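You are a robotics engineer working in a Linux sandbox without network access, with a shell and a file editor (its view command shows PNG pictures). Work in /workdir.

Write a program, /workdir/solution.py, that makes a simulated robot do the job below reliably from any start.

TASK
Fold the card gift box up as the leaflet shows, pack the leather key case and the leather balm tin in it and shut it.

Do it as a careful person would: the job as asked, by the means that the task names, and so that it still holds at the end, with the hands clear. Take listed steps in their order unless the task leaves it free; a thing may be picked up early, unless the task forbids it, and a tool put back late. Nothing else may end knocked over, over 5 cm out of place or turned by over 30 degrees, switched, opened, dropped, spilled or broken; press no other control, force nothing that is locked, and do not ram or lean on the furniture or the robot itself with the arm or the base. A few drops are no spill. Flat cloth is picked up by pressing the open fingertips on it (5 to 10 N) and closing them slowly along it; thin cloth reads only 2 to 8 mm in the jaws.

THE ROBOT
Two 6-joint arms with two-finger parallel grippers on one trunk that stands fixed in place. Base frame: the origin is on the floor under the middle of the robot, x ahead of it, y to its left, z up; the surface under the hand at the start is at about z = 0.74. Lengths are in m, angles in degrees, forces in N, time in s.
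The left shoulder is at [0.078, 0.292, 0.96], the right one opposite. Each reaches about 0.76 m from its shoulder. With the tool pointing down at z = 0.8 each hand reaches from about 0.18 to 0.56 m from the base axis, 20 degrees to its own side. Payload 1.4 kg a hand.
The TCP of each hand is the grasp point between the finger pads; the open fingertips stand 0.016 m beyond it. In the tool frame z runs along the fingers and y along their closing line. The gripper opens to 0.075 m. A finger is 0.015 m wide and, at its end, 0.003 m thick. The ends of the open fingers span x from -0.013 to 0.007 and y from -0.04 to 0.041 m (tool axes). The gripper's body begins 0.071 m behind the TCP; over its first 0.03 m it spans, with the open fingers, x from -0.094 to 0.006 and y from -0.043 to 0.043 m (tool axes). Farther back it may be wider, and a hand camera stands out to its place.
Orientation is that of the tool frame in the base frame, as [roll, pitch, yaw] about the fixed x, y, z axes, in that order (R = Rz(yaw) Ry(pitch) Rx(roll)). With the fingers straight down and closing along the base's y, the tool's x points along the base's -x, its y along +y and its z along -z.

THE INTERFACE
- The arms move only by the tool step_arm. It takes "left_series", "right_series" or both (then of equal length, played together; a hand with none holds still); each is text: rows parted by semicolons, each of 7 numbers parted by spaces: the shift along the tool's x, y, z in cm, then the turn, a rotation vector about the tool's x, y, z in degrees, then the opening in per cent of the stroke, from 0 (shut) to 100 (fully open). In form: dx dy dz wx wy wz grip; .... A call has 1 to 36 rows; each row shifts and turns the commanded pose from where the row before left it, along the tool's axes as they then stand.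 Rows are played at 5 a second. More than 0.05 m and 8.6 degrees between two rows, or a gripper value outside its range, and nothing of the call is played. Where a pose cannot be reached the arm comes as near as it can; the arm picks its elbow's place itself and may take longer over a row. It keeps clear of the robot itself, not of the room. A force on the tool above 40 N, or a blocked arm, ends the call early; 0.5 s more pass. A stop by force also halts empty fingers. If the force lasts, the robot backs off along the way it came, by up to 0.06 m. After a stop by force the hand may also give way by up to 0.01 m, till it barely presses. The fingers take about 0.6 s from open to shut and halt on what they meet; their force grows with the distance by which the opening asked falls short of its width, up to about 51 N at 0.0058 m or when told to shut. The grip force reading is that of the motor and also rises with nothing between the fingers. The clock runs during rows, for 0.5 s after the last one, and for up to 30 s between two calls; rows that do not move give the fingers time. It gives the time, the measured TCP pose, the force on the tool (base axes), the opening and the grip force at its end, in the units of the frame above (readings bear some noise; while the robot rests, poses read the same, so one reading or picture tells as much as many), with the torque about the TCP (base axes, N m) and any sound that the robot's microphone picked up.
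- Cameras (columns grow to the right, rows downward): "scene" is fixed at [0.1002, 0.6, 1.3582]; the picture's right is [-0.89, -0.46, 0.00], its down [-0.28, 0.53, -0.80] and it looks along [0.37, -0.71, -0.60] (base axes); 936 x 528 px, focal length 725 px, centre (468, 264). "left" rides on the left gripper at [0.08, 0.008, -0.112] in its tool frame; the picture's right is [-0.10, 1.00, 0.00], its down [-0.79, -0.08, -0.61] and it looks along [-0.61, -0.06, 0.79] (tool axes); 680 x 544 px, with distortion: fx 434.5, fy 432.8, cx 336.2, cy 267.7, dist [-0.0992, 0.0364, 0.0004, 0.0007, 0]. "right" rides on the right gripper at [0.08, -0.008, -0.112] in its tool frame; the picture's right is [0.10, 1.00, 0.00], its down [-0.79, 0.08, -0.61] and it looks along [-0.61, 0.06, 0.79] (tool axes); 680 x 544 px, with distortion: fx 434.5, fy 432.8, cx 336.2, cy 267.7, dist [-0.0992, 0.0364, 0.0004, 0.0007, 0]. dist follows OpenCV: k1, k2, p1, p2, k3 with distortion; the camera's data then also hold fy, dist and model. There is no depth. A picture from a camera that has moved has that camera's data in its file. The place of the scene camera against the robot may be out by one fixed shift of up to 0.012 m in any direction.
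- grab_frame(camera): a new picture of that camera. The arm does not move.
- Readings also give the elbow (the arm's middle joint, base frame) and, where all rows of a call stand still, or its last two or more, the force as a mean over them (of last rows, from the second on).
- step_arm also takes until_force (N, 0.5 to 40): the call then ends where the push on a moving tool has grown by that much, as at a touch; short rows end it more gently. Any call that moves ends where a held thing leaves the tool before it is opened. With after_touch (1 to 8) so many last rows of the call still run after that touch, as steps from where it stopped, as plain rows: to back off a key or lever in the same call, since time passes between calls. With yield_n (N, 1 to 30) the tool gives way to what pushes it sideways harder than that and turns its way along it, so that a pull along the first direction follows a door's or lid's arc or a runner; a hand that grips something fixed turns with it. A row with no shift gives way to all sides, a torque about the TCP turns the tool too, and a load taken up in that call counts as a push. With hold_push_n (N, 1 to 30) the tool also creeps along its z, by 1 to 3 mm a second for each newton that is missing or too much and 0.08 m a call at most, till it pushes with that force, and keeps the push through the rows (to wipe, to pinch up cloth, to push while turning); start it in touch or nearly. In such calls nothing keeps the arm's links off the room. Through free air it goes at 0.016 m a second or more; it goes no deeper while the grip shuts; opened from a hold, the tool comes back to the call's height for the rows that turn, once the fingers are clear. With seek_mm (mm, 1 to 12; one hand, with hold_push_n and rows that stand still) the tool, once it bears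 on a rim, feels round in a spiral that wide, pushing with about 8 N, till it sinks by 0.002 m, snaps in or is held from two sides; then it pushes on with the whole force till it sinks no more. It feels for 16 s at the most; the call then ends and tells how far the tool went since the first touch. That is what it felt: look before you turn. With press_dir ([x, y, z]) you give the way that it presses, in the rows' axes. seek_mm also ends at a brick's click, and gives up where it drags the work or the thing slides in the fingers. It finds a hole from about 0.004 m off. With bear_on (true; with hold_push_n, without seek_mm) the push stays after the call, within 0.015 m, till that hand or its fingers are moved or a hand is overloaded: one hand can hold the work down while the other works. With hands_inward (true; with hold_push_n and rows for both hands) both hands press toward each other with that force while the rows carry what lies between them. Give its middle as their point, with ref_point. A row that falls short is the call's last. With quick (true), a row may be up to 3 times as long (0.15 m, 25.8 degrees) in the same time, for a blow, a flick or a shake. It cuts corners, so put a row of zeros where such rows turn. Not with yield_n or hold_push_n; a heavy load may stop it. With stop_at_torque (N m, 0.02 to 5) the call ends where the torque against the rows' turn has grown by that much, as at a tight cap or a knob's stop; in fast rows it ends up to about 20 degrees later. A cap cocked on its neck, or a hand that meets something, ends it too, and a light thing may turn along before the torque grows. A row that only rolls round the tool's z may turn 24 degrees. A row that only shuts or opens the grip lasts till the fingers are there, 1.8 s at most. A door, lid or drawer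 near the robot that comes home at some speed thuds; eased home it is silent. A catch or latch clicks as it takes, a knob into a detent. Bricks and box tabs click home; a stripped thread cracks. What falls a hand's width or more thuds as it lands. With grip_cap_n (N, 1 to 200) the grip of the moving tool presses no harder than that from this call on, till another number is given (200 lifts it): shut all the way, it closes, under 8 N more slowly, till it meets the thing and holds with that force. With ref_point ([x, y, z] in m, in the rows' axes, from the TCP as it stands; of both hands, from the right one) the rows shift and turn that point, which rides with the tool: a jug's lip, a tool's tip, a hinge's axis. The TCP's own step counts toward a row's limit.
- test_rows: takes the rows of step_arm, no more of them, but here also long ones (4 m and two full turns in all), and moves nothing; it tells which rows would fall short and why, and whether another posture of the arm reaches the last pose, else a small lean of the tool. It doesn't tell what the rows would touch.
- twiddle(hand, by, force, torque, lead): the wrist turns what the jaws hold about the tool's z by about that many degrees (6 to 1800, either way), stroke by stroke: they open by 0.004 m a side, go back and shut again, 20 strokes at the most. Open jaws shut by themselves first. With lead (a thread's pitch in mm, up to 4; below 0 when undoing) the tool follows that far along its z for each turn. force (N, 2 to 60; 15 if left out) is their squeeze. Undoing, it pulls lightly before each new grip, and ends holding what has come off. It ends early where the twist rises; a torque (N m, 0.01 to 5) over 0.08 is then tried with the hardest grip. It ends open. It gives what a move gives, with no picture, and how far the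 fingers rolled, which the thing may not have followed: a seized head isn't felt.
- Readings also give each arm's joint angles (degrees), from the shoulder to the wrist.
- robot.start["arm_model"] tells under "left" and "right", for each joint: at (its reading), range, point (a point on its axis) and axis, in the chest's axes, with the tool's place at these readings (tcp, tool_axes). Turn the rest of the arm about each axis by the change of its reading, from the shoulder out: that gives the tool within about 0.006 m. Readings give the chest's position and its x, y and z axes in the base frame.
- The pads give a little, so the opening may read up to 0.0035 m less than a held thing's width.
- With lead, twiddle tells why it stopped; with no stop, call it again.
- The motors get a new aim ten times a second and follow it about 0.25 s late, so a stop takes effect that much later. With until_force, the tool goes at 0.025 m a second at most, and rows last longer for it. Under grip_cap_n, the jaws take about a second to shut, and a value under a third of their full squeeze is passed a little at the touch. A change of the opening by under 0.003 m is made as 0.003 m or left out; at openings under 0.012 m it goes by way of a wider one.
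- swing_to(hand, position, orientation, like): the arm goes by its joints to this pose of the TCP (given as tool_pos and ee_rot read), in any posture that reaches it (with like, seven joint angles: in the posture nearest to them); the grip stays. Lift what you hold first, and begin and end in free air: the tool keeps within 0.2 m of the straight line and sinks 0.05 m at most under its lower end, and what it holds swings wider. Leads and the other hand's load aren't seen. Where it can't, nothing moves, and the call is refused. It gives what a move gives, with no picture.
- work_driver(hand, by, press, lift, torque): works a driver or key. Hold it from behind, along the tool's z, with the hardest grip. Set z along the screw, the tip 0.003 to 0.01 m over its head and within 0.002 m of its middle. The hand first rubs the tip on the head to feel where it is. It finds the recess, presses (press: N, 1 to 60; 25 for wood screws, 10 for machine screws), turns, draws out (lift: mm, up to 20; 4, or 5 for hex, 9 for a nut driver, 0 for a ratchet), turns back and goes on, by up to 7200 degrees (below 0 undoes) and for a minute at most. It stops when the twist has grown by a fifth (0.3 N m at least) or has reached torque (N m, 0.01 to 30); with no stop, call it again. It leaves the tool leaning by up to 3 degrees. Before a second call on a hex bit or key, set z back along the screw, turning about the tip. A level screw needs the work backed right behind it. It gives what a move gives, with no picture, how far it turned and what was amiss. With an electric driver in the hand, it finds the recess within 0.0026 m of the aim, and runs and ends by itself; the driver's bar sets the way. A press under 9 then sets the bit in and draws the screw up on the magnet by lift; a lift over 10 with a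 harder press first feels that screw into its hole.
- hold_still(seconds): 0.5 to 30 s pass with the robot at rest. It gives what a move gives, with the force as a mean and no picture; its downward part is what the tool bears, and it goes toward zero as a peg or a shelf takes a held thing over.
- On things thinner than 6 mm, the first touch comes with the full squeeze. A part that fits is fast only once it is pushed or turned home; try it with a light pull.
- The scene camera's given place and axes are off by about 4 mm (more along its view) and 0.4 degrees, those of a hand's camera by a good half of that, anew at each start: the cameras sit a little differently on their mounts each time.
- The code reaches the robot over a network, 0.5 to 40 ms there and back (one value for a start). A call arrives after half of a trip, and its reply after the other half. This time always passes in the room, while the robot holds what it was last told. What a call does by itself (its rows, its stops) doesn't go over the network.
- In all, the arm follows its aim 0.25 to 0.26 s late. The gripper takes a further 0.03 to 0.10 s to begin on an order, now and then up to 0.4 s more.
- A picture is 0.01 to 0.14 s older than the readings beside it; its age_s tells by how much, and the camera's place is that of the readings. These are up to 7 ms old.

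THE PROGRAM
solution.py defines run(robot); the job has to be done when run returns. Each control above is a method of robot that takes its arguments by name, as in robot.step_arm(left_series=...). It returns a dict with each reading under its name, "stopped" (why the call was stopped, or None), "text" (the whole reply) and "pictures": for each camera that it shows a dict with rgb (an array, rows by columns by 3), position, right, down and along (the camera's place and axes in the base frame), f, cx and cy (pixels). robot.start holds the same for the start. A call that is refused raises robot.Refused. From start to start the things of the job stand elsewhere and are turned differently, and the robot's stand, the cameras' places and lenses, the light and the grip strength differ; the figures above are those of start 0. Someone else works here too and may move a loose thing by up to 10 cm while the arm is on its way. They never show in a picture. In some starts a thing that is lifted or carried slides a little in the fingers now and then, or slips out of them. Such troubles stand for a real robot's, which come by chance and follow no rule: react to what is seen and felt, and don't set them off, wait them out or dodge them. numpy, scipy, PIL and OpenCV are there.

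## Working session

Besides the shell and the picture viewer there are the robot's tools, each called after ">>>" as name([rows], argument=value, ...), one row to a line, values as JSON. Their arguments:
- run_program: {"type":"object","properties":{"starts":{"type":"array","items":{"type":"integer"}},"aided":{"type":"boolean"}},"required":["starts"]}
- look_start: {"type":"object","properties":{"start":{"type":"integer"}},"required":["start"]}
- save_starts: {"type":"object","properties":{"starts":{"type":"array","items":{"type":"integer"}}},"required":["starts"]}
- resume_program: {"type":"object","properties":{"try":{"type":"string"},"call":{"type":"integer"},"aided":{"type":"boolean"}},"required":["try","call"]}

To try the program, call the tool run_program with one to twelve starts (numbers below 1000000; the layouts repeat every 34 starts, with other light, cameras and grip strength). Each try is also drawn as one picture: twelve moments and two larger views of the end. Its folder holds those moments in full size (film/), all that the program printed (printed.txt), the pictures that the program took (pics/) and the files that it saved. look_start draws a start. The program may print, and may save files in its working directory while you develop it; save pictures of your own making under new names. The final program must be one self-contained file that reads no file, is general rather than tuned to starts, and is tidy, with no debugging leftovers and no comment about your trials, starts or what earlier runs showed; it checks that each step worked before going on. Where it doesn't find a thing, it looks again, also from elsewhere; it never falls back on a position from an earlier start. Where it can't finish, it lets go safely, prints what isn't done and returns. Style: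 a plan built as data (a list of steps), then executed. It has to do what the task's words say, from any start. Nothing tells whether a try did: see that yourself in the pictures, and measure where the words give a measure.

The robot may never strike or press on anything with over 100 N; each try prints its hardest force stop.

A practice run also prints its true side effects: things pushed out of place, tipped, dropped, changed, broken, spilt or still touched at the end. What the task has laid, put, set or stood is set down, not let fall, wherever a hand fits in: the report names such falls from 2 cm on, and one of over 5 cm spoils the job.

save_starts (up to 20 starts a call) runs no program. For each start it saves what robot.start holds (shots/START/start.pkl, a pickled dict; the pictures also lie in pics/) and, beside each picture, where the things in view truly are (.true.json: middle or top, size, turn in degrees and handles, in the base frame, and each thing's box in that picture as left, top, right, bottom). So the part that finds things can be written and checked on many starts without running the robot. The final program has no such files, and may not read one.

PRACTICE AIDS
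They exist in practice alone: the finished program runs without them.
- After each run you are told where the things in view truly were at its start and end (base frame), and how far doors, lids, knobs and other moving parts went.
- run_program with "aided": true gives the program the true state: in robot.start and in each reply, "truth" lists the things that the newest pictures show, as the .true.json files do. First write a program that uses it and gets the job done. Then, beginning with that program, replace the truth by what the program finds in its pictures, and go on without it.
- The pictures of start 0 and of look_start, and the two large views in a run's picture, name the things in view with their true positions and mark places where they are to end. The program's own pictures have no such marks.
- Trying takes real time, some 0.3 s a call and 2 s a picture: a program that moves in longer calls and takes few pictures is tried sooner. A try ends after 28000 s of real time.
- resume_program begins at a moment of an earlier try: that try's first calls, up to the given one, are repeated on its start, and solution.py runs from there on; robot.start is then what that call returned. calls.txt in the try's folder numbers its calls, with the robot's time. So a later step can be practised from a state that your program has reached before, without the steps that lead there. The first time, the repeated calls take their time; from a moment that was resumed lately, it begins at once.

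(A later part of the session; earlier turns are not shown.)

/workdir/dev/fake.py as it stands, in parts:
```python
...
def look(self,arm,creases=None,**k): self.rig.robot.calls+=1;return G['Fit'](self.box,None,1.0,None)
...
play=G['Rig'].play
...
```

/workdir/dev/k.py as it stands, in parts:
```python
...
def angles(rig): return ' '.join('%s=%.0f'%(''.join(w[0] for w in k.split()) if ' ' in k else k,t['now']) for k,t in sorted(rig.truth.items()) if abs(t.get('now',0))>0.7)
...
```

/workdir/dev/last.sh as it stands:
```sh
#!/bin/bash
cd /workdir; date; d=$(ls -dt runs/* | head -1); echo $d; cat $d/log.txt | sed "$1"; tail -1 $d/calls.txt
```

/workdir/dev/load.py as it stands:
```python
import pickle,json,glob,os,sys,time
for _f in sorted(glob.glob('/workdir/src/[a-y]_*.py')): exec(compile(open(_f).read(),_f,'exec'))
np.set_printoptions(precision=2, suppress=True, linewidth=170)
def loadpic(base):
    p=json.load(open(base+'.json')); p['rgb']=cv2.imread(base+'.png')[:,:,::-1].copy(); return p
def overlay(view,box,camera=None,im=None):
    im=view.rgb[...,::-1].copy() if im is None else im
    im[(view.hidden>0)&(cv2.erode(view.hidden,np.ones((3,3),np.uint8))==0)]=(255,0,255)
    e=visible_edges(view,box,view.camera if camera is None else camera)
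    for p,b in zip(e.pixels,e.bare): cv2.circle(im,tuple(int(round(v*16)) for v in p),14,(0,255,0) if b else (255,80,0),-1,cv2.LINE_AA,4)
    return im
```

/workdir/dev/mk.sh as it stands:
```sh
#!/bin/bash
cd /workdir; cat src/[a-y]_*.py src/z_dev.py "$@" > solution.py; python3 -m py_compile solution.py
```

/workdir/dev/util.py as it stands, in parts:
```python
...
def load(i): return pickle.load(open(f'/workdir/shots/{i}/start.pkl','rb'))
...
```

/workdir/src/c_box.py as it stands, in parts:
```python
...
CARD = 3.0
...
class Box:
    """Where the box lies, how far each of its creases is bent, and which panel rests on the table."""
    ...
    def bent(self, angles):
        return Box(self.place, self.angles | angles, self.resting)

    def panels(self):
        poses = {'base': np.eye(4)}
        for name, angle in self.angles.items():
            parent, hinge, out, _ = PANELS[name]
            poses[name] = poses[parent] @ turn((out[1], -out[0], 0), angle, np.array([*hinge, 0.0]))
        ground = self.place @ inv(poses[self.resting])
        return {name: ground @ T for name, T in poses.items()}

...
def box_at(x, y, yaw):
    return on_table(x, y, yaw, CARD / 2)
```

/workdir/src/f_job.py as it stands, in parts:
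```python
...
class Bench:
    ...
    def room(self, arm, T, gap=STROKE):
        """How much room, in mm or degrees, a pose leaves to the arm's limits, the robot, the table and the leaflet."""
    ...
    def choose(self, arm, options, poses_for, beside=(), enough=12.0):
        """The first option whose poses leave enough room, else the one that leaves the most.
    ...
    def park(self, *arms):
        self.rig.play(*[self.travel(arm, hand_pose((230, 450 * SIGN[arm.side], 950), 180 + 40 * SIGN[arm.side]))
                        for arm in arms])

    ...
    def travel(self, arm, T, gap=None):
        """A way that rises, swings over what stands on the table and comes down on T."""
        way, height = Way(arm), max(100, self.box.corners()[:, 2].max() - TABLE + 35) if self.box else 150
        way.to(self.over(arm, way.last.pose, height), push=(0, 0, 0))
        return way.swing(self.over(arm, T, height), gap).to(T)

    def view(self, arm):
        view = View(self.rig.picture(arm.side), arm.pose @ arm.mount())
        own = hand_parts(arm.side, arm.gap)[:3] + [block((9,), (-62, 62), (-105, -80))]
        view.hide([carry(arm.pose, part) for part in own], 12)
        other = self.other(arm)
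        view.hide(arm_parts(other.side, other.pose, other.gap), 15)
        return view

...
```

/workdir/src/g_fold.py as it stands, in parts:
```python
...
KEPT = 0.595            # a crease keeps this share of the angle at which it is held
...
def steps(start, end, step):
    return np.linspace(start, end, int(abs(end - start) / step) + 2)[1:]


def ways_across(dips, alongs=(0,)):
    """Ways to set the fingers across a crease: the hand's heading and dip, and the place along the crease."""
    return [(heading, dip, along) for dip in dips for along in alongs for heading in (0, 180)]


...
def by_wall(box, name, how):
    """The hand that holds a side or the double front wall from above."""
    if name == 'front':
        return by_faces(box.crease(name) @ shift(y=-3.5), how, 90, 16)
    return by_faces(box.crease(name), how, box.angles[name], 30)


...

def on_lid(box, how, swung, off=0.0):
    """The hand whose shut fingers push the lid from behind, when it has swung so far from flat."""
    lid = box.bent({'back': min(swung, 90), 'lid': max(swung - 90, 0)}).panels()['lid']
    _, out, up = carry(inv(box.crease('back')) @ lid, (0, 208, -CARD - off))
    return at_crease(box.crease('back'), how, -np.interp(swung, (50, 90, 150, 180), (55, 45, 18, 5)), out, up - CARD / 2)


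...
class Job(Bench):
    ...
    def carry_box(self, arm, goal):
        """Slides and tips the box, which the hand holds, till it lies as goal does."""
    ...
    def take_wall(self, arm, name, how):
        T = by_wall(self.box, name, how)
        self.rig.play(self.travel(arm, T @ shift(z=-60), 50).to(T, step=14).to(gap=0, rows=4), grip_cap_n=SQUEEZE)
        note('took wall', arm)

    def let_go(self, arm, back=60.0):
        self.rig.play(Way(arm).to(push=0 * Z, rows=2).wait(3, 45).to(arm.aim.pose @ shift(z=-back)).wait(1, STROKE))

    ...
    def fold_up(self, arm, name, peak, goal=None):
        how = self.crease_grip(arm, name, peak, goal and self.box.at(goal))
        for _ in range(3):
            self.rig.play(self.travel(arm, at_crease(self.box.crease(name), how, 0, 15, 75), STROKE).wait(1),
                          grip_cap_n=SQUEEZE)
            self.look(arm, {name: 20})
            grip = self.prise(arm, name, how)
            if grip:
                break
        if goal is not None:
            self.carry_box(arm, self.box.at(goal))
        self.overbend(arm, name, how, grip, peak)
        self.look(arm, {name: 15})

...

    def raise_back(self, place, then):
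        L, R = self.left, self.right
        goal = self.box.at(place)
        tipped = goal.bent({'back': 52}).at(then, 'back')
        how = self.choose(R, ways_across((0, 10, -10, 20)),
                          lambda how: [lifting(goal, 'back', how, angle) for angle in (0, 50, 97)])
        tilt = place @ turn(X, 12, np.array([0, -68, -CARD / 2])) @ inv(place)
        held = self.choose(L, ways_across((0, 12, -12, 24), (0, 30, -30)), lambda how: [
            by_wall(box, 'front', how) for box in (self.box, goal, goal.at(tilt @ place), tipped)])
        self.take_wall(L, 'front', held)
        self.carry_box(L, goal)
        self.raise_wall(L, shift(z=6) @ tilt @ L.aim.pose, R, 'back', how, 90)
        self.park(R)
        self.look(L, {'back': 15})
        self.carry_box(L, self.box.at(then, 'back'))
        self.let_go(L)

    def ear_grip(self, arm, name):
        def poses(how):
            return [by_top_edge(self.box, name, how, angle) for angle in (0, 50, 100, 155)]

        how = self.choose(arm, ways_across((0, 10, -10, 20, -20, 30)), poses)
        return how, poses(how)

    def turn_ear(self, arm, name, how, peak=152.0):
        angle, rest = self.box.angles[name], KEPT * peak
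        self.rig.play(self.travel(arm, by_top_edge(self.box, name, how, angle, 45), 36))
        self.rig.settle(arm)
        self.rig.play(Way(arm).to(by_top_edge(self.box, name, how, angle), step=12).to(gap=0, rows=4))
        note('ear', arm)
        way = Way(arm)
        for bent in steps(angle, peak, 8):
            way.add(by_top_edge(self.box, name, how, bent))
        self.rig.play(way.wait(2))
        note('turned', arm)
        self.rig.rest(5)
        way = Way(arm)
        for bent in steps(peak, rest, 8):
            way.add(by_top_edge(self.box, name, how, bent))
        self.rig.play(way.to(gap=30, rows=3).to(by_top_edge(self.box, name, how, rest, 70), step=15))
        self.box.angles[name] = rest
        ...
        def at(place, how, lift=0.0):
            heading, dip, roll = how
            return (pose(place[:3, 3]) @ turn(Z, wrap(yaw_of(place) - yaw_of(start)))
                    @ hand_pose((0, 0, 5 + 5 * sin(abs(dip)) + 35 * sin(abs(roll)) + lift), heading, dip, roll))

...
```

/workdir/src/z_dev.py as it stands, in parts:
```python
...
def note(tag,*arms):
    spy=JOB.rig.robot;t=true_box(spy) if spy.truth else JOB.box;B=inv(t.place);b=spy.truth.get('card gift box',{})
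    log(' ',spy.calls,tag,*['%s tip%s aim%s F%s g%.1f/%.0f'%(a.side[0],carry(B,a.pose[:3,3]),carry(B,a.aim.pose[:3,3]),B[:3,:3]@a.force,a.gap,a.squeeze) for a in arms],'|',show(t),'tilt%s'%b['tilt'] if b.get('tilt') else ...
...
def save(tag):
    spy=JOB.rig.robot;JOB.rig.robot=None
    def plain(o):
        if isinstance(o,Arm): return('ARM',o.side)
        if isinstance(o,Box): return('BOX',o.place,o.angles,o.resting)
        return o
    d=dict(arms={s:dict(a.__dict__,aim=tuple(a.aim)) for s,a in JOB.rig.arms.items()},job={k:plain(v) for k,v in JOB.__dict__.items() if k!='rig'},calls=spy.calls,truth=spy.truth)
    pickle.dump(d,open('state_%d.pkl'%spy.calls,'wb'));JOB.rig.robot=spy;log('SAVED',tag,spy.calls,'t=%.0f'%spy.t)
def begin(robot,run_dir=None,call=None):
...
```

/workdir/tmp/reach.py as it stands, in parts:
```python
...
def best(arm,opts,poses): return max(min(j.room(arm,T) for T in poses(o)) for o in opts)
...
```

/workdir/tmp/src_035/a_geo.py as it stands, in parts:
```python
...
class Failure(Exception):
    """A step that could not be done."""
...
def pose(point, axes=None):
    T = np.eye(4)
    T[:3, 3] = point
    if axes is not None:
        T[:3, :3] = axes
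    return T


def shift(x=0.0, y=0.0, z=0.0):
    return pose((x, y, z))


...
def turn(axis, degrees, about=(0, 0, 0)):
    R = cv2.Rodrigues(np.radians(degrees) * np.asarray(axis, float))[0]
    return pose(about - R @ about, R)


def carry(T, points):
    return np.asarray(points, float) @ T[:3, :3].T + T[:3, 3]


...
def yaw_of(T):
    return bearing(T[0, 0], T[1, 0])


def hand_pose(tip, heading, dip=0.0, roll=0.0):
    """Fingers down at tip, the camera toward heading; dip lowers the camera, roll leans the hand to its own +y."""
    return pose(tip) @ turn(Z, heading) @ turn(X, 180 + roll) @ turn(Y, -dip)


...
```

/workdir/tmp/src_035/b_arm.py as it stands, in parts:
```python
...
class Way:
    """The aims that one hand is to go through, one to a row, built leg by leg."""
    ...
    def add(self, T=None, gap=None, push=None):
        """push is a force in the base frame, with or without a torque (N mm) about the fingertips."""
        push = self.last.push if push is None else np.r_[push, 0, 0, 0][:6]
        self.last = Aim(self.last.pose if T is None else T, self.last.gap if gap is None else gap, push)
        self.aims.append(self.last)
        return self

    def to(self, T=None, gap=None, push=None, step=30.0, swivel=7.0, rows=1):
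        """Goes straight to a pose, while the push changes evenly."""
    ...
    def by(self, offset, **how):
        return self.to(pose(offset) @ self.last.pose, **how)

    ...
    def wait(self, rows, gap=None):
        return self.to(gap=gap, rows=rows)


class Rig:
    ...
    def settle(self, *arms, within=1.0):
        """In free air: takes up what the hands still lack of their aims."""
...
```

```bash
cd /workdir && dev/last.sh 's/fr=.*be-=[0-9]*/~/'
```

```text
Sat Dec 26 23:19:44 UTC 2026
runs/036_start9
   chose r [0 0 0] room 18
   chose l [180  12   0] room 30
  194 took wall l tip[  2.9 -66.6  13.7] aim[ -0.2 -62.6  16. ] F[ 1.7 -1.   0.7] g8.6/51 | 402.8 -31.0 180.0 ~ 
  195 carried l tip[  3.7 -65.4  14. ] aim[  1.6 -63.4  16. ] F[-3.8  2.6 -0.4] g8.6/51 | 401.8 -30.4 180.2 ~ 
  197 lifted l tip[  4.2 -67.2  21.8] aim[  1.  -64.2  22.7] F[-2.8  1.3 -1.9] g8.6/51 r tip[  3.1 301.9   7.7] aim[  2.2 302.1   8.5] F[ 0.1 -0.2  1.7] g0.0/36 | 401.2 -27.4 180.2 ~ tilt11
  199 under l tip[  6.1 -64.4  11.4] aim[  1.  -61.4  16. ] F[-0.1 -0.9 13.1] g8.6/51 r tip[  2.4 270.   -0.6] aim[  2.9 266.1   0.5] F[-2.6  2.3 -0.4] g0.0/35 | 401.4 -28.4 180.3 ~ 
  201 raised l tip[  6.2 -64.5  11.4] aim[  1.  -61.4  16. ] F[ 1.1 -1.4 12.7] g8.6/51 r tip[  2.4  47.5 189.8] aim[  1.7  46.9 192. ] F[-1.3  1.4  1.4] g0.0/36 | 401.4 -28.4 180.3 ~ 
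  205 look l 0.43 396.8 -26.2 180.1 ba=50 | true 401.4 -28.4 180.3 ba=5
  206 carried l tip[  4.8 -65.7  27.5] aim[  2.  -66.1  26.4] F[-4.5  0.6 -1.6] g8.6/51 | 438.2 127.0 164.8 ~ tilt5
  209 look l 0.54 439.6 130.7 164.7 ba=-2 | true 438.4 127.6 164.9 ba=6
SAVED tipped 209 t=466
   chose r [180  30   0] room 13
  212 look r 0.69 437.3 130.7 165.2 w+=6 | true 438.4 127.6 164.9 
  216 pinched r tip[101.1 208.3   7.3] aim[ 72.6 111.2  43.3] F[ 0.6 -2.1  2.7] g43.3/0 | 393.1 65.9 166.6 ~ tilt20
  218 roll10 r tip[ 93.9 206.2  10.8] aim[ 78.  109.7  47.9] F[-1.6 -3.6 -1.8] g20.3/0 | 394.6 64.0 164.7 ~ tilt18
  220 roll20 r tip[ 82.3 200.6   9.6] aim[ 77.8 111.4  51.3] F[-1.7 -2.9 -1.2] g0.0/5 | 395.6 68.0 165.2 ~ tilt16
  222 roll30 r tip[ 72.6 196.1   6. ] aim[ 77.2 110.4  54.5] F[2.  0.3 1.3] g0.0/5 | 394.0 71.6 167.0 ~ tilt19
  224 roll40 r tip[ 69.8 195.    5.5] aim[ 75.3 108.8  57.3] F[3.9 3.2 3.2] g0.0/5 | 393.4 72.4 167.7 ~ tilt19
  227 unrolled r tip[ 93.4 192.3  19.5] aim[ 87.1 130.6  44.3] F[-0.7 -2.6  0.1] g56.6/0 | 414.6 64.8 157.0 ~ tilt9
  228 gripped r tip[ 55.7 138.   50. ] aim[ 56.4 124.5  62.2] F[-1.9 -5.2 -2.6] g0.0/39 | 420.0 65.6 153.0 ~ 
  230 look r 0.08 440.5 130.9 162.8 w+=-12 | true 420.0 65.7 153.1 
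   TEXT 235 right hand out of reach, approached as far as the arm can: row 4 (row 4: the arm would meet the robot's body; short by 0.034 m and 7.0 degrees)
   TEXT 236 right hand out of reach, approached as far as the arm can: row 1 (row 1: the arm would meet the robot's body; short by 0.012 m and 2.0 degrees)
  236 pinched r tip[107.  200.2  22.1] aim[106.6 200.6  22. ] F[0.6 2.2 1. ] g41.7/0 | 400.2 50.2 156.2 ~ tilt7
   TEXT 237 right hand out of reach, approached as far as the arm can: row 2 (row 2: the arm would meet the robot's body; short by 0.022 m and 5.0 degrees)
  238 roll10 r tip[107.6 200.3  17.8] aim[107.3 200.6  17.7] F[1.9 1.7 0.4] g28.5/0 | 370.6 35.6 160.8 ~ tilt10
  240 roll20 r tip[104.4 201.7  11.7] aim[ 84.7 106.9  46.9] F[3.5 5.1 1.6] g4.7/0 | 354.0 31.4 165.6 ~ tilt15
  242 roll30 r tip[100.  196.3   7.7] aim[ 83.1 103.9  50.2] F[1.1 2.2 1. ] g0.0/0 | 349.4 35.0 168.7 ~ tilt18
  244 roll40 r tip[ 96.3 189.9   1. ] aim[ 80.6 102.5  53.2] F[1.6 1.3 1.7] g0.0/0 | 340.8 43.4 174.1 ~ tilt21
   STOP 246 stopped in row 7 (right hand): the arm was blocked (arm near the robot's body); the commanded pose is now the measured one
  247 unrolled r tip[120.5 174.8  24.7] aim[120.9 174.4  24.7] F[1.7 1.  1.1] g56.6/0 | 328.4 72.0 179.4 ~ tilt9
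  248 gripped r tip[ 69.8 148.1  46.8] aim[ 63.4 134.   58.1] F[ 3.   2.  -1.5] g0.0/39 | 334.4 75.6 177.8 ~ 
  250 look r 0.05 430.5 75.0 154.6 w+=3 | true 334.4 75.6 177.8 w+=-2
   TEXT 251 right hand out of reach, approached as far as the arm can: row 5 (row 5: the arm would meet the robot's body; short by 0.01 m and 1.0 degrees)
   TEXT 252 right hand out of reach, approached as far as the arm can: row 2 (row 2: the arm would meet the robot's body; short by 0.003 m and 0.0 degrees)
   TEXT 253 right hand out of reach, approached as far as the arm can: row 1 (row 1: the arm would meet the robot's body; short by 0.041 m and 7.0 degrees)
  253 pinched r tip[101.6 181.8  53.5] aim[101.7 181.6  53.6] F[ 3.2  3.  -0.6] g56.9/0 | 334.4 75.6 177.8 ~ 
   TEXT 254 right hand out of reach, approached as far as the arm can: row 1 (row 1: the arm would meet the robot's body; short by 0.017 m and 4.0 degrees)
  255 roll10 r tip[107.8 192.8  48.6] aim[107.6 193.3  48.5] F[0.7 1.5 2.9] g44.9/0 | 334.4 75.6 177.8 ~ 
   TEXT 256 heard: thud
  257 roll20 r tip[74.3 23.4 23. ] aim[ 7.4 -4.8 48.4] F[ 4.5 -3.  -0.1] g14.8/0 | 240.0 -100.0 233.0 ~ tilt2
  259 roll30 r tip[-54.5  46.7  19.2] aim[-119.    37.3   52.3] F[ 1.5 -2.   0.3] g0.0/0 | 183.0 -215.0 263.0 ~ tilt18
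  261 roll40 r tip[-62.1  65.1   9.6] aim[-120.7   40.7   55.4] F[ 1.7 -2.6  1.5] g0.0/0 | 183.0 -215.0 263.0 ~ tilt17
   STOP 263 stopped in row 6 (right hand): the arm was blocked (arm near the robot's body); the commanded pose is now the measured one
  264 unrolled r tip[-71.2  15.5  33.6] aim[-71.5  15.2  33.6] F[ 1.4 -2.  -0.2] g56.6/0 | 183.0 -215.0 263.0 ~ tilt17
   TEXT 265 right hand out of reach, approached as far as the arm can: row 3 (row 3: the arm would meet the robot's body; short by 0.003 m and 6.0 degrees)
  265 gripped r tip[-74.   15.6  30.3] aim[-74.3  15.3  30.4] F[-3.1  2.1 -2.1] g32.4/0 | 183.0 -215.0 263.0 ~ tilt17
Traceback (most recent call last):
  File "solution.py", line 1300, in run
    try: experiment(robot)
         ~~~~~~~~~~^^^^^^^
  File "solution.py", line 1310, in experiment
    j.fold_up(R,'wing+',158);save('wing+')
    ~~~~~~~~~^^^^^^^^^^^^^^^
  File "solution.py", line 1121, in fold_up
    self.overbend(arm, name, how, grip, peak)
    ~~~~~~~~~~~~~^^^^^^^^^^^^^^^^^^^^^^^^^^^^
  File "solution.py", line 1098, in overbend
    way.add(*bending(frame, how, bent, grip, length), -6 * frame[:3, 2])
             ~~~~~~~^^^^^^^^^^^^^^^^^^^^^^^^^^^^^^^^
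  File "solution.py", line 903, in bending
    gap = CARD + (length - grip + 5) * sin(angle - 90 - lean)
                  ~~~~~~~^~~~~~
TypeError: unsupported operand type(s) for -: 'float' and 'NoneType'

265 533.7 s step_arm
```

```bash
cd /workdir && ls runs/036_start9/pics | head -20; cat runs/036_start9/calls.txt | sed -n 188,210p; python3 -c "
import cv2,glob,numpy as np
f=sorted(glob.glob('runs/036_start9/pics/*right.png'))[:2]+sorted(glob.glob('runs/036_start9/pics/*left.png'))[:1];print(f)
cv2.imwrite('tmp/a.png',np.hstack([cv2.imread(x) for x in f]))"; grep -E '^  (199|201) ' runs/036_start9/log.txt
```

```text
236_right.json
236_right.png
243_right.json
243_right.png
247_right.json
247_right.png
251_left.json
251_left.png
256_left.json
256_left.png
259_right.json
259_right.png
265_right.json
265_right.png
267_right.json
267_right.png
269_right.json
269_right.png
271_right.json
271_right.png
188 423.0 s step_arm
189 424.8 s step_arm
190 426.7 s step_arm
191 426.8 s grab_frame
192 427.9 s step_arm
193 432.5 s step_arm
194 436.8 s step_arm
195 438.4 s step_arm
196 441.9 s step_arm
197 442.0 s grab_frame
198 443.9 s step_arm
199 446.1 s step_arm
200 449.9 s step_arm
201 449.9 s grab_frame
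202 454.4 s hold_still
203 456.6 s step_arm
204 459.8 s step_arm
205 459.8 s grab_frame
206 463.0 s step_arm
207 465.6 s step_arm
208 466.3 s step_arm
209 466.4 s grab_frame
210 469.6 s step_arm
['runs/036_start9/pics/236_right.png', 'runs/036_start9/pics/243_right.png', 'runs/036_start9/pics/251_left.png']
  199 under l tip[  6.1 -64.4  11.4] aim[  1.  -61.4  16. ] F[-0.1 -0.9 13.1] g8.6/51 r tip[  2.4 270.   -0.6] aim[  2.9 266.1   0.5] F[-2.6  2.3 -0.4] g0.0/35 | 401.4 -28.4 180.3 fr=90 to=90 in=91 ba=4 li=3 s+=89 fe+=90 be+=89 s-=89 fe-=90 be-=82 
  201 raised l tip[  6.2 -64.5  11.4] aim[  1.  -61.4  16. ] F[ 1.1 -1.4 12.7] g8.6/51 r tip[  2.4  47.5 189.8] aim[  1.7  46.9 192. ] F[-1.3  1.4  1.4] g0.0/36 | 401.4 -28.4 180.3 fr=90 to=90 in=90 ba=5 li=22 fl=1 s+=89 fe+=90 be+=89 s-=89 fe-=90 be-=83 
```

View /workdir/tmp/a.png

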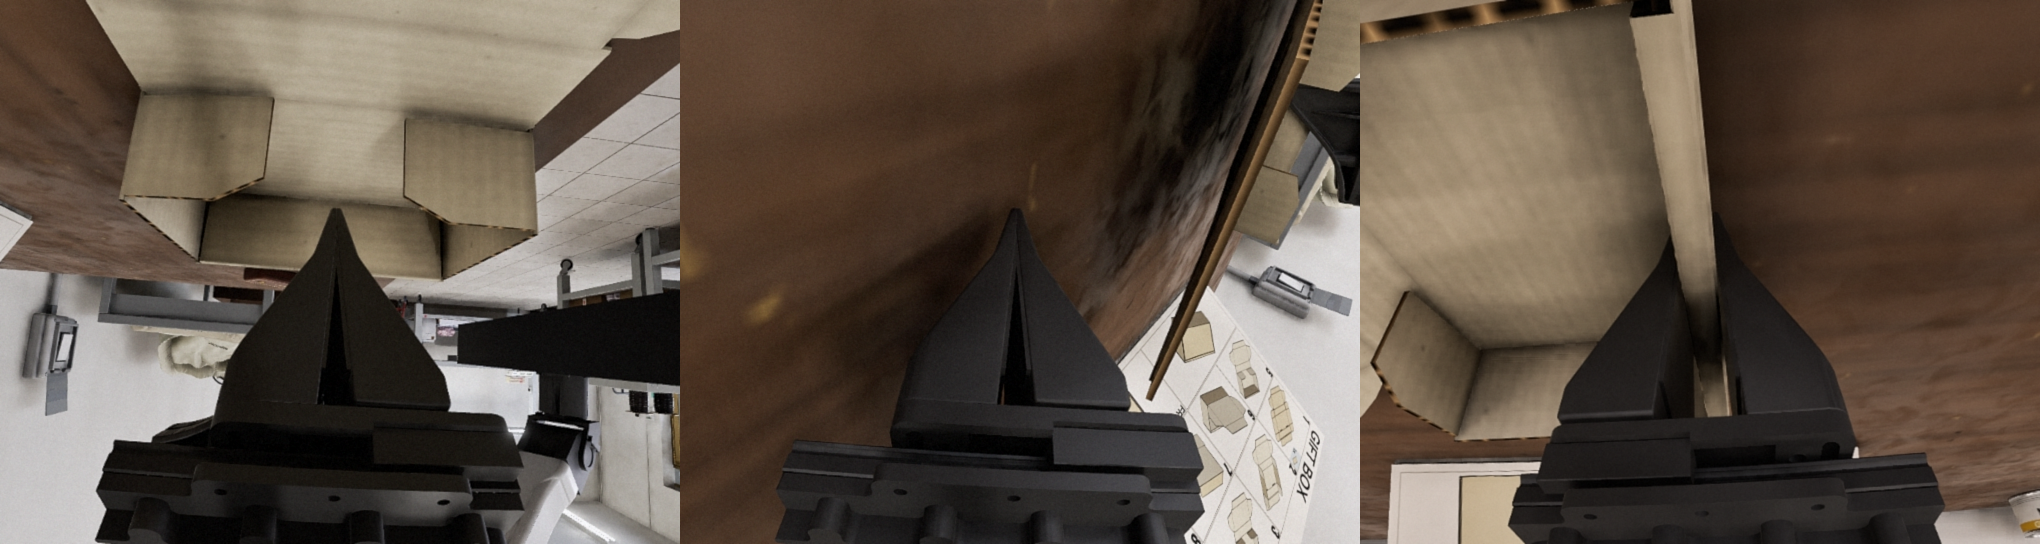

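```bash
cd /workdir && cat tmp/reach.py | head -40; cat > tmp/r2.py <<'EOF'
exec(open('/workdir/dev/load.py').read())
j=Job(type('R',(),dict(start=pickle.load(open('/workdir/shots/9/start.pkl','rb'))))());L,R=j.left,j.right;j.leaflet_x=600
A={n:90 for n in('side+','side-','front','top','inner','front ear+','front ear-','back ear+','back ear-')}
def lid_at(x,y,yaw): return box_at(x,y,yaw)@shift(y=-190)
for yaw in(150,165,180,195):
  for x in(340,390,430):
    for y in(-20,-80,-140):
        P=lid_at(x,y,yaw);best=[]
        for how in ways_across((0,12,-12,24,-24,36,-36)):
            best.append((round(min(j.room(R,by_wall(Box(P,A|{'back':t},'back'),'front',how),10) for t in(0,30,60,80,95))),how[:2]))
        print(yaw,x,y,sorted(best)[::-1][:3])
EOF
python3 tmp/r2.py
```

```text
exec(open('/workdir/dev/load.py').read())
j=Job(type('R',(),{'start':pickle.load(open('/workdir/shots/9/start.pkl','rb'))})());L,R=j.left,j.right
def best(arm,opts,poses): return max(min(j.room(arm,T) for T in poses(o)) for o in opts)
A={n:90 for n in PANELS if n.split()[0] in('front','top','inner','side+','side-') or 'ear' in n};A['back']=52
for x0,xl in((370,550),(425,690)):
  j.leaflet_x=xl
  for yaw in(150,165,180):
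    for dx in(-30,0):
      for y in(-80,-20,40):
        place=box_at(x0+dx,y,yaw)@shift(y=-190);b=Box(place,A,'back');out=[]
        for arm,n,peak in((R,'wing+',160),(R,'wing-',160),(L,'wing+',160),(L,'wing-',160),(R,'flap',140),(L,'flap',140)):
            f,l=b.crease(n),length_of(n)
            out.append(best(arm,ways_across((10,0,20,-10,30,-20)),lambda how:[at_crease(f,how,0,l-33,0),at_crease(f,how,40,15,18),by_faces(f,how,90),bending(f,how,peak,25,l)[0]]))
        out.append(best(L,ways_across((0,12,-12,24),(0,30,-30)),lambda how:[by_wall(b,'front',how)]))
        print(x0+dx,y,yaw,'Rw+ Rw- Lw+ Lw- Rf Lf Ltip',np.round(out),'xmax',b.corners()[:,0].max().round(),flush=True)
150 340 -20 [(-103, (180, 36)), (-104, (0, -12)), (-104, (0, -24))]
150 340 -80 [(-51, (180, 36)), (-51, (0, -24)), (-53, (0, -36))]
150 340 -140 [(-36, (0, -36)), (-39, (180, 12)), (-41, (180, 0))]
150 390 -20 [(-128, (180, 36)), (-128, (0, -24)), (-128, (0, -36))]
150 390 -80 [(-74, (0, -36)), (-76, (0, -24)), (-78, (180, 36))]
150 390 -140 [(-28, (0, -36)), (-33, (0, -24)), (-34, (180, 36))]
150 430 -20 [(-146, (0, -36)), (-149, (0, -24)), (-150, (180, 36))]
150 430 -80 [(-94, (0, -36)), (-99, (0, -24)), (-102, (180, 36))]
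150 430 -140 [(-44, (0, -36)), (-51, (0, -24)), (-56, (180, 36))]
165 340 -20 [(-61, (0, -36)), (-65, (0, -24)), (-68, (180, 36))]
165 340 -80 [(-32, (0, -36)), (-34, (180, 24)), (-37, (180, 36))]
165 340 -140 [(-30, (180, 0)), (-35, (180, 12)), (-42, (180, 24))]
165 390 -20 [(-76, (0, -36)), (-84, (0, -24)), (-89, (180, 36))]
165 390 -80 [(-24, (0, -36)), (-30, (0, -24)), (-36, (180, 36))]
165 390 -140 [(-29, (180, 24)), (-32, (180, 12)), (-34, (180, 36))]
165 430 -20 [(-91, (0, -36)), (-101, (0, -24)), (-108, (180, 36))]
165 430 -80 [(-37, (0, -36)), (-49, (0, -24)), (-57, (180, 36))]
165 430 -140 [(-25, (180, 36)), (-28, (0, -36)), (-29, (0, -12))]
180 340 -20 [(-27, (180, 36)), (-31, (0, -24)), (-32, (0, -12))]
180 340 -80 [(-26, (180, 12)), (-32, (180, 24)), (-37, (180, 36))]
180 340 -140 [(-34, (180, 12)), (-36, (180, 0)), (-39, (180, 24))]
180 390 -20 [(-20, (0, -36)), (-31, (0, -24)), (-40, (180, 36))]
180 390 -80 [(-21, (180, 24)), (-26, (180, 36)), (-30, (0, 0))]
180 390 -140 [(-24, (180, 12)), (-27, (180, 24)), (-29, (180, 0))]
180 430 -20 [(-27, (0, -36)), (-45, (0, -24)), (-56, (180, 36))]
180 430 -80 [(-18, (180, 36)), (-23, (0, -12)), (-24, (0, -36))]
180 430 -140 [(-19, (180, 24)), (-19, (180, 12)), (-23, (180, 36))]
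195 340 -20 [(-21, (180, 24)), (-31, (0, 0)), (-32, (180, 12))]
195 340 -80 [(-27, (180, 12)), (-34, (180, 24)), (-35, (180, 36))]
195 340 -140 [(-38, (180, 24)), (-43, (180, 36)), (-43, (180, 12))]
195 390 -20 [(-17, (180, 36)), (-17, (180, 24)), (-24, (0, -12))]
195 390 -80 [(-19, (180, 12)), (-20, (180, 24)), (-24, (180, 36))]
195 390 -140 [(-28, (180, 24)), (-30, (180, 36)), (-36, (180, 12))]
195 430 -20 [(-10, (180, 36)), (-18, (0, -12)), (-18, (0, -24))]
195 430 -80 [(-13, (180, 24)), (-16, (180, 36)), (-20, (180, 12))]
195 430 -140 [(-20, (180, 24)), (-22, (180, 36)), (-31, (180, 12))]
```

```bash
cd /workdir && python3 - <<'EOF'
import re
s=open('src/g_fold.py').read()
a=s.index("    def raise_back(self");b=s.index("    def ear_grip(self")
s=s[:a]+'''    def raise_back(self, place, then):
        """One hand rocks the box forward, the other backs the wall while the box comes down again."""
        L, R, level = self.left, self.right, self.box.at(place)

        def rocked(share, back=None):
            tilt = turn(X, 50 * (1 - share), np.array([0, -68, -CARD / 2]))
            return level.at(place @ tilt).bent({'back': 92 * share if back is None else back})

        rest = level.bent({'back': KEPT * 90})
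        how = self.choose(R, ways_across((0, 10, -10, 20, -20)), lambda how: [
            behind_wall(rocked(0), how) @ shift(z=-190), behind_wall(rocked(0), how), behind_wall(rocked(1), how),
            behind_wall(rest, how), behind_wall(rest, how) @ shift(z=-160)])
        held = self.choose(L, ways_across((0, 12, -12, 24), (0, 30, -30)), lambda how: [
            by_wall(box, 'front', how) for box in (self.box, level, rocked(0), rest.at(then, 'back'))])
        self.take_wall(L, 'front', held)
        self.carry_box(L, level)
        ready = self.travel(R, behind_wall(rocked(0), how, 12) @ shift(z=-190), 0)
        way = Way(L)
        for share in steps(1, 0, 0.1):
            way.add(by_wall(rocked(share, 0), 'front', held), push=-2 * Z)
        self.rig.play(way, ready)
        self.view(R)
        note('rocked', L, R)
        self.rig.play(Way(R).to(behind_wall(rocked(0), how, 12)))
        self.rig.settle(L, R, within=2)
        self.view(R)
        note('under', L, R)
        for s0, s1 in ((0, 0.33), (0.33, 0.66), (0.66, 1)):
            holding, pushing = Way(L), Way(R)
            for share in steps(s0, s1, 0.07):
                box = rocked(share)
                push = 6 * share * box.panels()['back'][:3, 2]
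                holding.add(by_wall(box, 'front', held), push=-push - (2 + 6 * share) * Z)
                pushing.add(behind_wall(box, how), push=push)
            self.rig.play(holding.wait(1), pushing.wait(1), carry_on=True)
            self.view(L)
            note('raising', L, R)
        self.rig.rest(4)
        way = Way(R)
        for back in steps(90, rest.angles['back'], 7):
            way.add(behind_wall(rocked(1, back), how, (90 - back) / 4), push=0 * Z)
        self.rig.play(way.to(way.last.pose @ shift(z=-160)), Way(L).to(push=-2 * Z, rows=4))
        self.box = rest
        self.park(R)
        self.look(L, {'back': 15, 'lid': 8})
        self.carry_box(L, self.box.at(then, 'back'))
        self.let_go(L)

'''+s[b:]
s=s.replace('''def on_lid(box''','''def behind_wall(box, how, off=0.0):
    """The hand whose shut fingers push the back wall from outside, just under the lid."""
    wall = box.panels()['back']
    lean = np.interp(90 - np.degrees(np.arcsin(np.clip(wall[2, 2], -1, 1))), (50, 90), (62, 35))
    return (pose(carry(wall, (how[2], 104, -CARD / 2 - 2.5 - off))) @ turn(Z, yaw_of(box.place)) @ turn(X, -lean)
            @ hand_pose((0, 0, 0), *how[:2]))


def on_lid(box''')
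s=s.replace('''            if grip:
                break
        if goal''','''            if grip:
                break
        else:
            raise Failure('the %s does not come up' % name)
        if goal''')
open('src/g_fold.py','w').write(s)
EOF
cat > dev/x8.py <<'EOF'
def lid_at(x,y,yaw): return box_at(x,y,yaw)@shift(y=-190)
def experiment(robot):
    j=begin(robot,'035_start9',191);L,R=j.left,j.right
    j.rig.play(Way(R).by(60*Z),Way(L).by(30*Z));j.park(R)
    j.raise_back(box_at(400,10,180),lid_at(390,-50,165))
    j.rig.play(Way(L).wait(1));j.look(L,{'back':15})
    save('tipped')
    assert j.box.resting=='back'
    j.park(L)
    j.fold_up(R,'wing+',158);save('wing+')
EOF
dev/mk.sh dev/x8.py && python3 dev/fake.py 9
```

```text
   chose r [0 0 0] room 23
   chose l [180  12   0] room 24
   !! 210 let_go (-7, 'left', 6, 8) (99,)
   !! 211 experiment (-7, 'left', 0, 1) (99,)
SAVED tipped 213 t=37
   !! 213 park (-9, 'left', 0, 16) (99,)
   chose r [180  20   0] room 20
SAVED wing+ 237 t=77
```

>>> resume_program(try="035_start9", call=191, aided=true)

```text
start 9: the program ran to its end; ended at 513 s after 49 calls; force stops 0; side effects: none; picture: runs/037_start9/film.png
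truly, at the start (base frame, m): card gift box middle [0.448, -0.058, 0.741], turned 148.0 degrees; leather key case middle [0.567, 0.209, 0.75], turned -21.0 degrees; card gift box inside top [0.447, -0.059, 0.743], turned 148.0 degrees; leather balm tin middle [0.443, 0.249, 0.75], turned -82.0 degrees; card gift box lid flap middle [0.311, -0.28, 0.741], turned to 0.0 degrees (shut 90.0, open 0.0); card gift box left lid wing middle [0.438, -0.266, 0.741], turned to 0.0 degrees (shut 90.0, open 0.0); card gift box lid middle [0.354, -0.21, 0.741], turned to -0.0 degrees (shut 90.0, open 0.0); card gift box right lid wing middle [0.267, -0.16, 0.741], turned to 0.0 degrees (shut 90.0, open 0.0); card gift box back wall middle [0.4, -0.136, 0.741], turned to -0.0 degrees (shut 90.0, open 0.0); card gift box left back ear middle [0.495, -0.195, 0.741], turned to 0.0 degrees (shut 90.0, open 0.0); card gift box right back ear middle [0.305, -0.077, 0.741], turned to 0.0 degrees (shut 90.0, open 0.0)
truly, at the end (base frame, m): card gift box middle [0.435, 0.112, 0.783], turned 164.0 degrees; leather key case middle [0.457, 0.365, 0.75], turned -41.0 degrees; card gift box inside top [0.434, 0.109, 0.783], turned 164.0 degrees; leather balm tin middle [0.359, 0.377, 0.75], turned -82.0 degrees; card gift box right lid wing middle [0.311, -0.028, 0.761], turned to 90.8 degrees (shut 90.0, open 0.0); card gift box lid middle [0.39, -0.047, 0.742], turned to -0.8 degrees (shut 90.0, open 0.0); card gift box right back ear middle [0.361, 0.063, 0.763], turned to 87.5 degrees (shut 90.0, open 0.0); card gift box lid flap middle [0.368, -0.126, 0.742], turned to 0.4 degrees (shut 90.0, open 0.0); card gift box back wall middle [0.414, 0.037, 0.742], turned to 39.2 degrees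 (shut 90.0, open 0.0); card gift box right side middle [0.347, 0.12, 0.803], turned to 89.2 degrees (shut 90.0, open 0.0); card gift box left back ear middle [0.473, 0.031, 0.762], turned to 85.7 degrees (shut 90.0, open 0.0); card gift box left lid wing middle [0.486, -0.077, 0.742], turned to 0.1 degrees (shut 90.0, open 0.0); card gift box wall top middle [0.439, 0.129, 0.863], turned to 88.5 degrees (shut 90.0, open 0.0); card gift box inner wall middle [0.443, 0.141, 0.841], turned to 90.7 degrees (shut 90.0, open 0.0); card gift box front wall middle [0.444, 0.146, 0.845], turned to 89.4 degrees (shut 90.0, open 0.0); card gift box left side middle [0.514, 0.073, 0.803], turned to 89.2 degrees (shut 90.0, open 0.0)
truly, parts that move: card gift box lid flap turns from 90 (shut) to 0 (open) degrees: 0 at the start, 0 to 0.4 on the way, 0.4 at the end; card gift box left lid wing turns from 90 (shut) to 0 (open) degrees: 0 at the start, 0 to 0.2 on the way, 0.1 at the end; card gift box lid turns from 90 (shut) to 0 (open) degrees: -0 at the start, -0.8 to 7.1 on the way, -0.8 at the end; card gift box right lid wing turns from 90 (shut) to 0 (open) degrees: 0 at the start, 0 to 154.6 on the way, 90.8 at the end; card gift box back wall turns from 90 (shut) to 0 (open) degrees: -0 at the start, -0.9 to 90.5 on the way, 39.2 at the end; card gift box left back ear turns from 90 (shut) to 0 (open) degrees: 0 at the start, 0 to 90.2 on the way, 85.7 at the end; card gift box right back ear turns from 90 (shut) to 0 (open) degrees: 0 at the start, 0 to 90.2 on the way, 87.5 at the end; card gift box wall top turns from 90 (shut) to 0 (open) degrees: 89.9 at the start, 88.5 to 90.6 on the way, 88.5 at the end
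```

```bash
cd /workdir && dev/last.sh 's/s+=.*be-=[0-9]*/~/'
```

```text
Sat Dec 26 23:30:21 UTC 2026
runs/037_start9
   chose r [0 0 0] room 23
   chose l [180  12   0] room 24
  194 took wall l tip[  1.7 -66.8  13.9] aim[  0. -64.  16.] F[-1.   1.4  1.2] g8.6/51 | 402.8 -32.4 179.8 fr=90 to=90 in=91 ~ 
  195 carried l tip[  2.5 -65.9  14.2] aim[ -1.2 -65.8  16. ] F[-5.   4.3 -1.9] g8.6/51 | 398.8 7.2 180.0 fr=90 to=90 in=91 ~ 
  197 rocked l tip[  3.2 -55.7   8.2] aim[ -0.7 -52.6  13.6] F[-0.2 -0.9  0.8] g8.6/51 r tip[  1.1 245.8 208.8] aim[  1.2 247.  210.1] F[ 3.5 -1.8 -0.4] g0.0/35 | 399.6 35.6 180.4 fr=90 to=90 in=91 ba=-1 ~ tilt49
  201 under l tip[  2.8 -55.3  12. ] aim[  2.9 -54.2  13.6] F[ 0.1 -0.2 -1.9] g8.6/51 r tip[  5.1  77.7 120.4] aim[  4.6  77.6 120.9] F[-0.4  1.5  1.7] g0.0/36 | 403.6 34.0 180.7 fr=90 to=90 in=91 ba=-1 ~ tilt50
  203 raising l tip[  3.8 -62.   12.4] aim[ -0.8 -60.3  15.9] F[-0.9 -2.8  0.2] g8.6/51 r tip[  4.1  75.9 105.7] aim[  2.   76.6 105.9] F[3.9 1.4 1.8] g0.0/36 | 400.4 23.2 181.2 fr=90 to=91 in=90 ba=20 li=7 ~ tilt35
  205 raising l tip[  4.4 -65.2  12.9] aim[  0.1 -64.5  16.7] F[ 4.4 -7.1  3.9] g8.6/51 r tip[ 4.7 76.4 76.1] aim[ 2.5 75.8 75. ] F[2.1 4.7 0.7] g0.0/35 | 401.2 13.8 181.0 fr=90 to=90 in=90 ba=50 li=2 ~ tilt19
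  207 raising l tip[  3.8 -62.8  13.3] aim[  0.1 -63.4  16. ] F[ 2.  -6.9  5.9] g8.6/51 r tip[ 4.7 65.8 38.2] aim[ 2.3 68.8 37.6] F[5.7 6.4 0.1] g0.0/35 | 401.2 9.6 181.0 fr=90 to=90 in=91 ba=90 li=2 ~ tilt1
  211 look l 0.45 397.9 12.3 180.3 ba=54 | true 400.2 8.8 180.8 ba=43 li=1
  212 carried l tip[  3.2 -21.4 100.3] aim[  1.9 -22.4 100.7] F[ 1.5 -1.2 -0.2] g8.6/50 | 440.0 127.5 164.4 fr=90 to=90 in=91 ba=42 li=1 ~ tilt43
  215 look l 0.61 436.6 135.6 163.6 ba=43 | true 440.0 127.5 164.4 ba=41
SAVED tipped 215 t=468
   chose r [180  20   0] room 21
  218 look r 0.57 439.7 132.1 164.1  | true 440.0 127.5 164.4 
  222 pinched r tip[101.4 198.8  -2.5] aim[ 96.9 195.    2.4] F[ 5.8  1.5 25.7] g59.3/14 | 440.0 127.5 164.4 fr=89 to=88 in=91 ba=41 ~ tilt41
  224 roll10 r tip[ 97.5 198.    6.2] aim[ 96.1 195.    8.9] F[ 3.9  0.9 25.2] g58.5/9 | 440.0 127.5 164.4 fr=89 to=88 in=91 ba=41 ~ tilt41
  226 roll20 r tip[ 93.1 196.7  10.9] aim[ 94.3 194.9  13.9] F[ 3.6  0.8 25.1] g56.9/9 | 440.0 127.5 164.4 fr=89 to=88 in=91 ba=41 ~ tilt41
  228 roll30 r tip[ 91.6 197.1  14. ] aim[ 91.3 194.9  18.2] F[ 1.  -4.1 22.6] g49.5/7 | 440.0 127.5 164.4 fr=89 to=88 in=91 ba=41 ~ tilt41
  230 roll40 r tip[ 96.1 197.8  13.5] aim[ 89.1 194.3  21.7] F[ 5.8 -3.1 21.7] g38.6/14 | 440.3 127.3 164.7 fr=89 to=88 in=91 ba=41 ~ tilt41
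  233 unrolled r tip[116.  196.2   4.2] aim[112.4 194.3   3.6] F[ 0.1 -0.2 15.5] g56.9/0 | 440.3 127.3 164.7 fr=89 to=88 in=91 ba=41 ~ tilt41
  234 gripped r tip[ 91.  195.8  36.7] aim[ 88.4 197.5  23.7] F[ 1.9  4.1 13.9] g2.7/45 | 446.2 128.5 164.5 fr=89 to=88 in=91 ba=40 ~ tilt40
  237 bent r tip[ 56.7 199.8   8.8] aim[ 52.2 197.4  10.3] F[4.9 1.7 6.3] g6.6/3 | 445.3 128.4 164.3 fr=89 to=88 in=91 ba=40 ~ tilt40
  239 released r tip[ 73.9 191.5  85.4] aim[ 75.4 192.6  85.2] F[ 0.4 -0.4 -2. ] g40.2/0 | 438.8 125.5 164.2 fr=89 to=88 in=91 ba=39 li=-1 ~ tilt39
  240 look r 0.44 445.5 137.9 162.8 w+=96 | true 438.8 125.5 164.2 w+=91
SAVED wing+ 240 t=513
240 512.8 s grab_frame
```

```bash
cd /workdir && grep -E '^  2(2|3)' runs/037_start9/log.txt | sed 's/|.*be+=[0-9]*//; s/s-=.*//' ; cat > dev/x9.py <<'EOF'
def experiment(robot):
    j=begin(robot,'037_start9',240);L,R=j.left,j.right
    j.fold_up(R,'wing-',158);save('wing-')
    j.park(R)
    j.fold_up(L,'flap',150);save('flap')
    goal=j.box.at(box_at(400,20,180),'base')
    held=j.choose(L,ways_across((0,12,-12,24),(0,30,-30)),lambda how:[by_wall(j.box,'front',how)@shift(z=-60)]+[by_wall(b,'front',how) for b in(j.box,goal)])
    j.take_wall(L,'front',held);j.carry_box(L,goal);j.let_go(L);j.look(L,{'back':10,'lid':5});save('upright')
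EOF
dev/mk.sh dev/x9.py && python3 dev/fake.py 9
```

```text
  222 pinched r tip[101.4 198.8  -2.5] aim[ 96.9 195.    2.4] F[ 5.8  1.5 25.7] g59.3/14  w+=1 
  224 roll10 r tip[ 97.5 198.    6.2] aim[ 96.1 195.    8.9] F[ 3.9  0.9 25.2] g58.5/9  w+=19 
  226 roll20 r tip[ 93.1 196.7  10.9] aim[ 94.3 194.9  13.9] F[ 3.6  0.8 25.1] g56.9/9  w+=33 
  228 roll30 r tip[ 91.6 197.1  14. ] aim[ 91.3 194.9  18.2] F[ 1.  -4.1 22.6] g49.5/7  w+=45 
  230 roll40 r tip[ 96.1 197.8  13.5] aim[ 89.1 194.3  21.7] F[ 5.8 -3.1 21.7] g38.6/14  w+=47 
  233 unrolled r tip[116.  196.2   4.2] aim[112.4 194.3   3.6] F[ 0.1 -0.2 15.5] g56.9/0  w+=12 
  234 gripped r tip[ 91.  195.8  36.7] aim[ 88.4 197.5  23.7] F[ 1.9  4.1 13.9] g2.7/45  w+=80 
  237 bent r tip[ 56.7 199.8   8.8] aim[ 52.2 197.4  10.3] F[4.9 1.7 6.3] g6.6/3  w+=154 
  239 released r tip[ 73.9 191.5  85.4] aim[ 75.4 192.6  85.2] F[ 0.4 -0.4 -2. ] g40.2/0  w+=91 
   chose r [ 0 10  0] room 22
SAVED wing- 266 t=37
   chose l [ 0 10  0] room 27
   !! 267 fold_up (-1, 'left', 19, 21) (99,)
   !! 269 prise (-1, 'left', 1, 5) (99,)
SAVED flap 293 t=81
   chose l [180  12   0] room 39
SAVED upright 297 t=90
```

>>> resume_program(try="037_start9", call=240, aided=true)

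```text
start 9: the program ran to its end; ended at 613 s after 56 calls; force stops 0; side effects: none; picture: runs/038_start9/film.png
truly, at the start (base frame, m): card gift box middle [0.448, -0.058, 0.741], turned 148.0 degrees; leather key case middle [0.567, 0.209, 0.75], turned -21.0 degrees; card gift box inside top [0.447, -0.059, 0.743], turned 148.0 degrees; leather balm tin middle [0.443, 0.249, 0.75], turned -82.0 degrees; card gift box lid flap middle [0.311, -0.28, 0.741], turned to 0.0 degrees (shut 90.0, open 0.0); card gift box left lid wing middle [0.438, -0.266, 0.741], turned to 0.0 degrees (shut 90.0, open 0.0); card gift box lid middle [0.354, -0.21, 0.741], turned to -0.0 degrees (shut 90.0, open 0.0); card gift box right lid wing middle [0.267, -0.16, 0.741], turned to 0.0 degrees (shut 90.0, open 0.0); card gift box back wall middle [0.4, -0.136, 0.741], turned to -0.0 degrees (shut 90.0, open 0.0); card gift box left back ear middle [0.495, -0.195, 0.741], turned to 0.0 degrees (shut 90.0, open 0.0); card gift box right back ear middle [0.305, -0.077, 0.741], turned to 0.0 degrees (shut 90.0, open 0.0)
truly, at the end (base frame, m): card gift box middle [0.399, 0.018, 0.741], turned -180.0 degrees; leather key case middle [0.457, 0.365, 0.75], turned -41.0 degrees; card gift box inside top [0.399, 0.017, 0.743], turned -180.0 degrees; leather balm tin middle [0.359, 0.377, 0.75], turned -82.0 degrees; card gift box wall top middle [0.399, 0.082, 0.793], turned to 86.4 degrees (shut 90.0, open 0.0); card gift box inner wall middle [0.399, 0.078, 0.768], turned to 92.8 degrees (shut 90.0, open 0.0); card gift box front wall middle [0.399, 0.085, 0.767], turned to 89.4 degrees (shut 90.0, open 0.0); card gift box right side middle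 [0.312, 0.018, 0.767], turned to 89.1 degrees (shut 90.0, open 0.0); card gift box left side middle [0.486, 0.018, 0.767], turned to 89.1 degrees (shut 90.0, open 0.0); card gift box right back ear middle [0.341, -0.047, 0.767], turned to 86.8 degrees (shut 90.0, open 0.0); card gift box left back ear middle [0.458, -0.047, 0.767], turned to 85.1 degrees (shut 90.0, open 0.0); card gift box back wall middle [0.399, -0.068, 0.758], turned to 39.1 degrees (shut 90.0, open 0.0); card gift box lid middle [0.4, -0.136, 0.812], turned to -0.1 degrees (shut 90.0, open 0.0); card gift box right lid wing middle [0.318, -0.126, 0.829], turned to 90.5 degrees (shut 90.0, open 0.0); card gift box left lid wing middle [0.48, -0.126, 0.829], turned to 94.9 degrees (shut 90.0, open 0.0); card gift box lid flap middle [0.4, -0.171, 0.868], turned to 88.4 degrees (shut 90.0, open 0.0)
truly, parts that move: card gift box lid flap turns from 90 (shut) to 0 (open) degrees: 0 at the start, 0 to 154.5 on the way, 88.4 at the end; card gift box left lid wing turns from 90 (shut) to 0 (open) degrees: 0 at the start, 0 to 163.7 on the way, 94.9 at the end; card gift box lid turns from 90 (shut) to 0 (open) degrees: -0 at the start, -0.8 to 7.1 on the way, -0.1 at the end; card gift box right lid wing turns from 90 (shut) to 0 (open) degrees: 0 at the start, 0 to 154.6 on the way, 90.5 at the end; card gift box back wall turns from 90 (shut) to 0 (open) degrees: -0 at the start, -0.9 to 90.5 on the way, 39.1 at the end; card gift box left back ear turns from 90 (shut) to 0 (open) degrees: 0 at the start, 0 to 90.2 on the way, 85.1 at the end; card gift box right back ear turns from 90 (shut) to 0 (open) degrees: 0 at the start, 0 to 90.2 on the way, 86.8 at the end; card gift box wall top turns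 from 90 (shut) to 0 (open) degrees: 89.9 at the start, 86.4 to 90.6 on the way, 86.4 at the end
```

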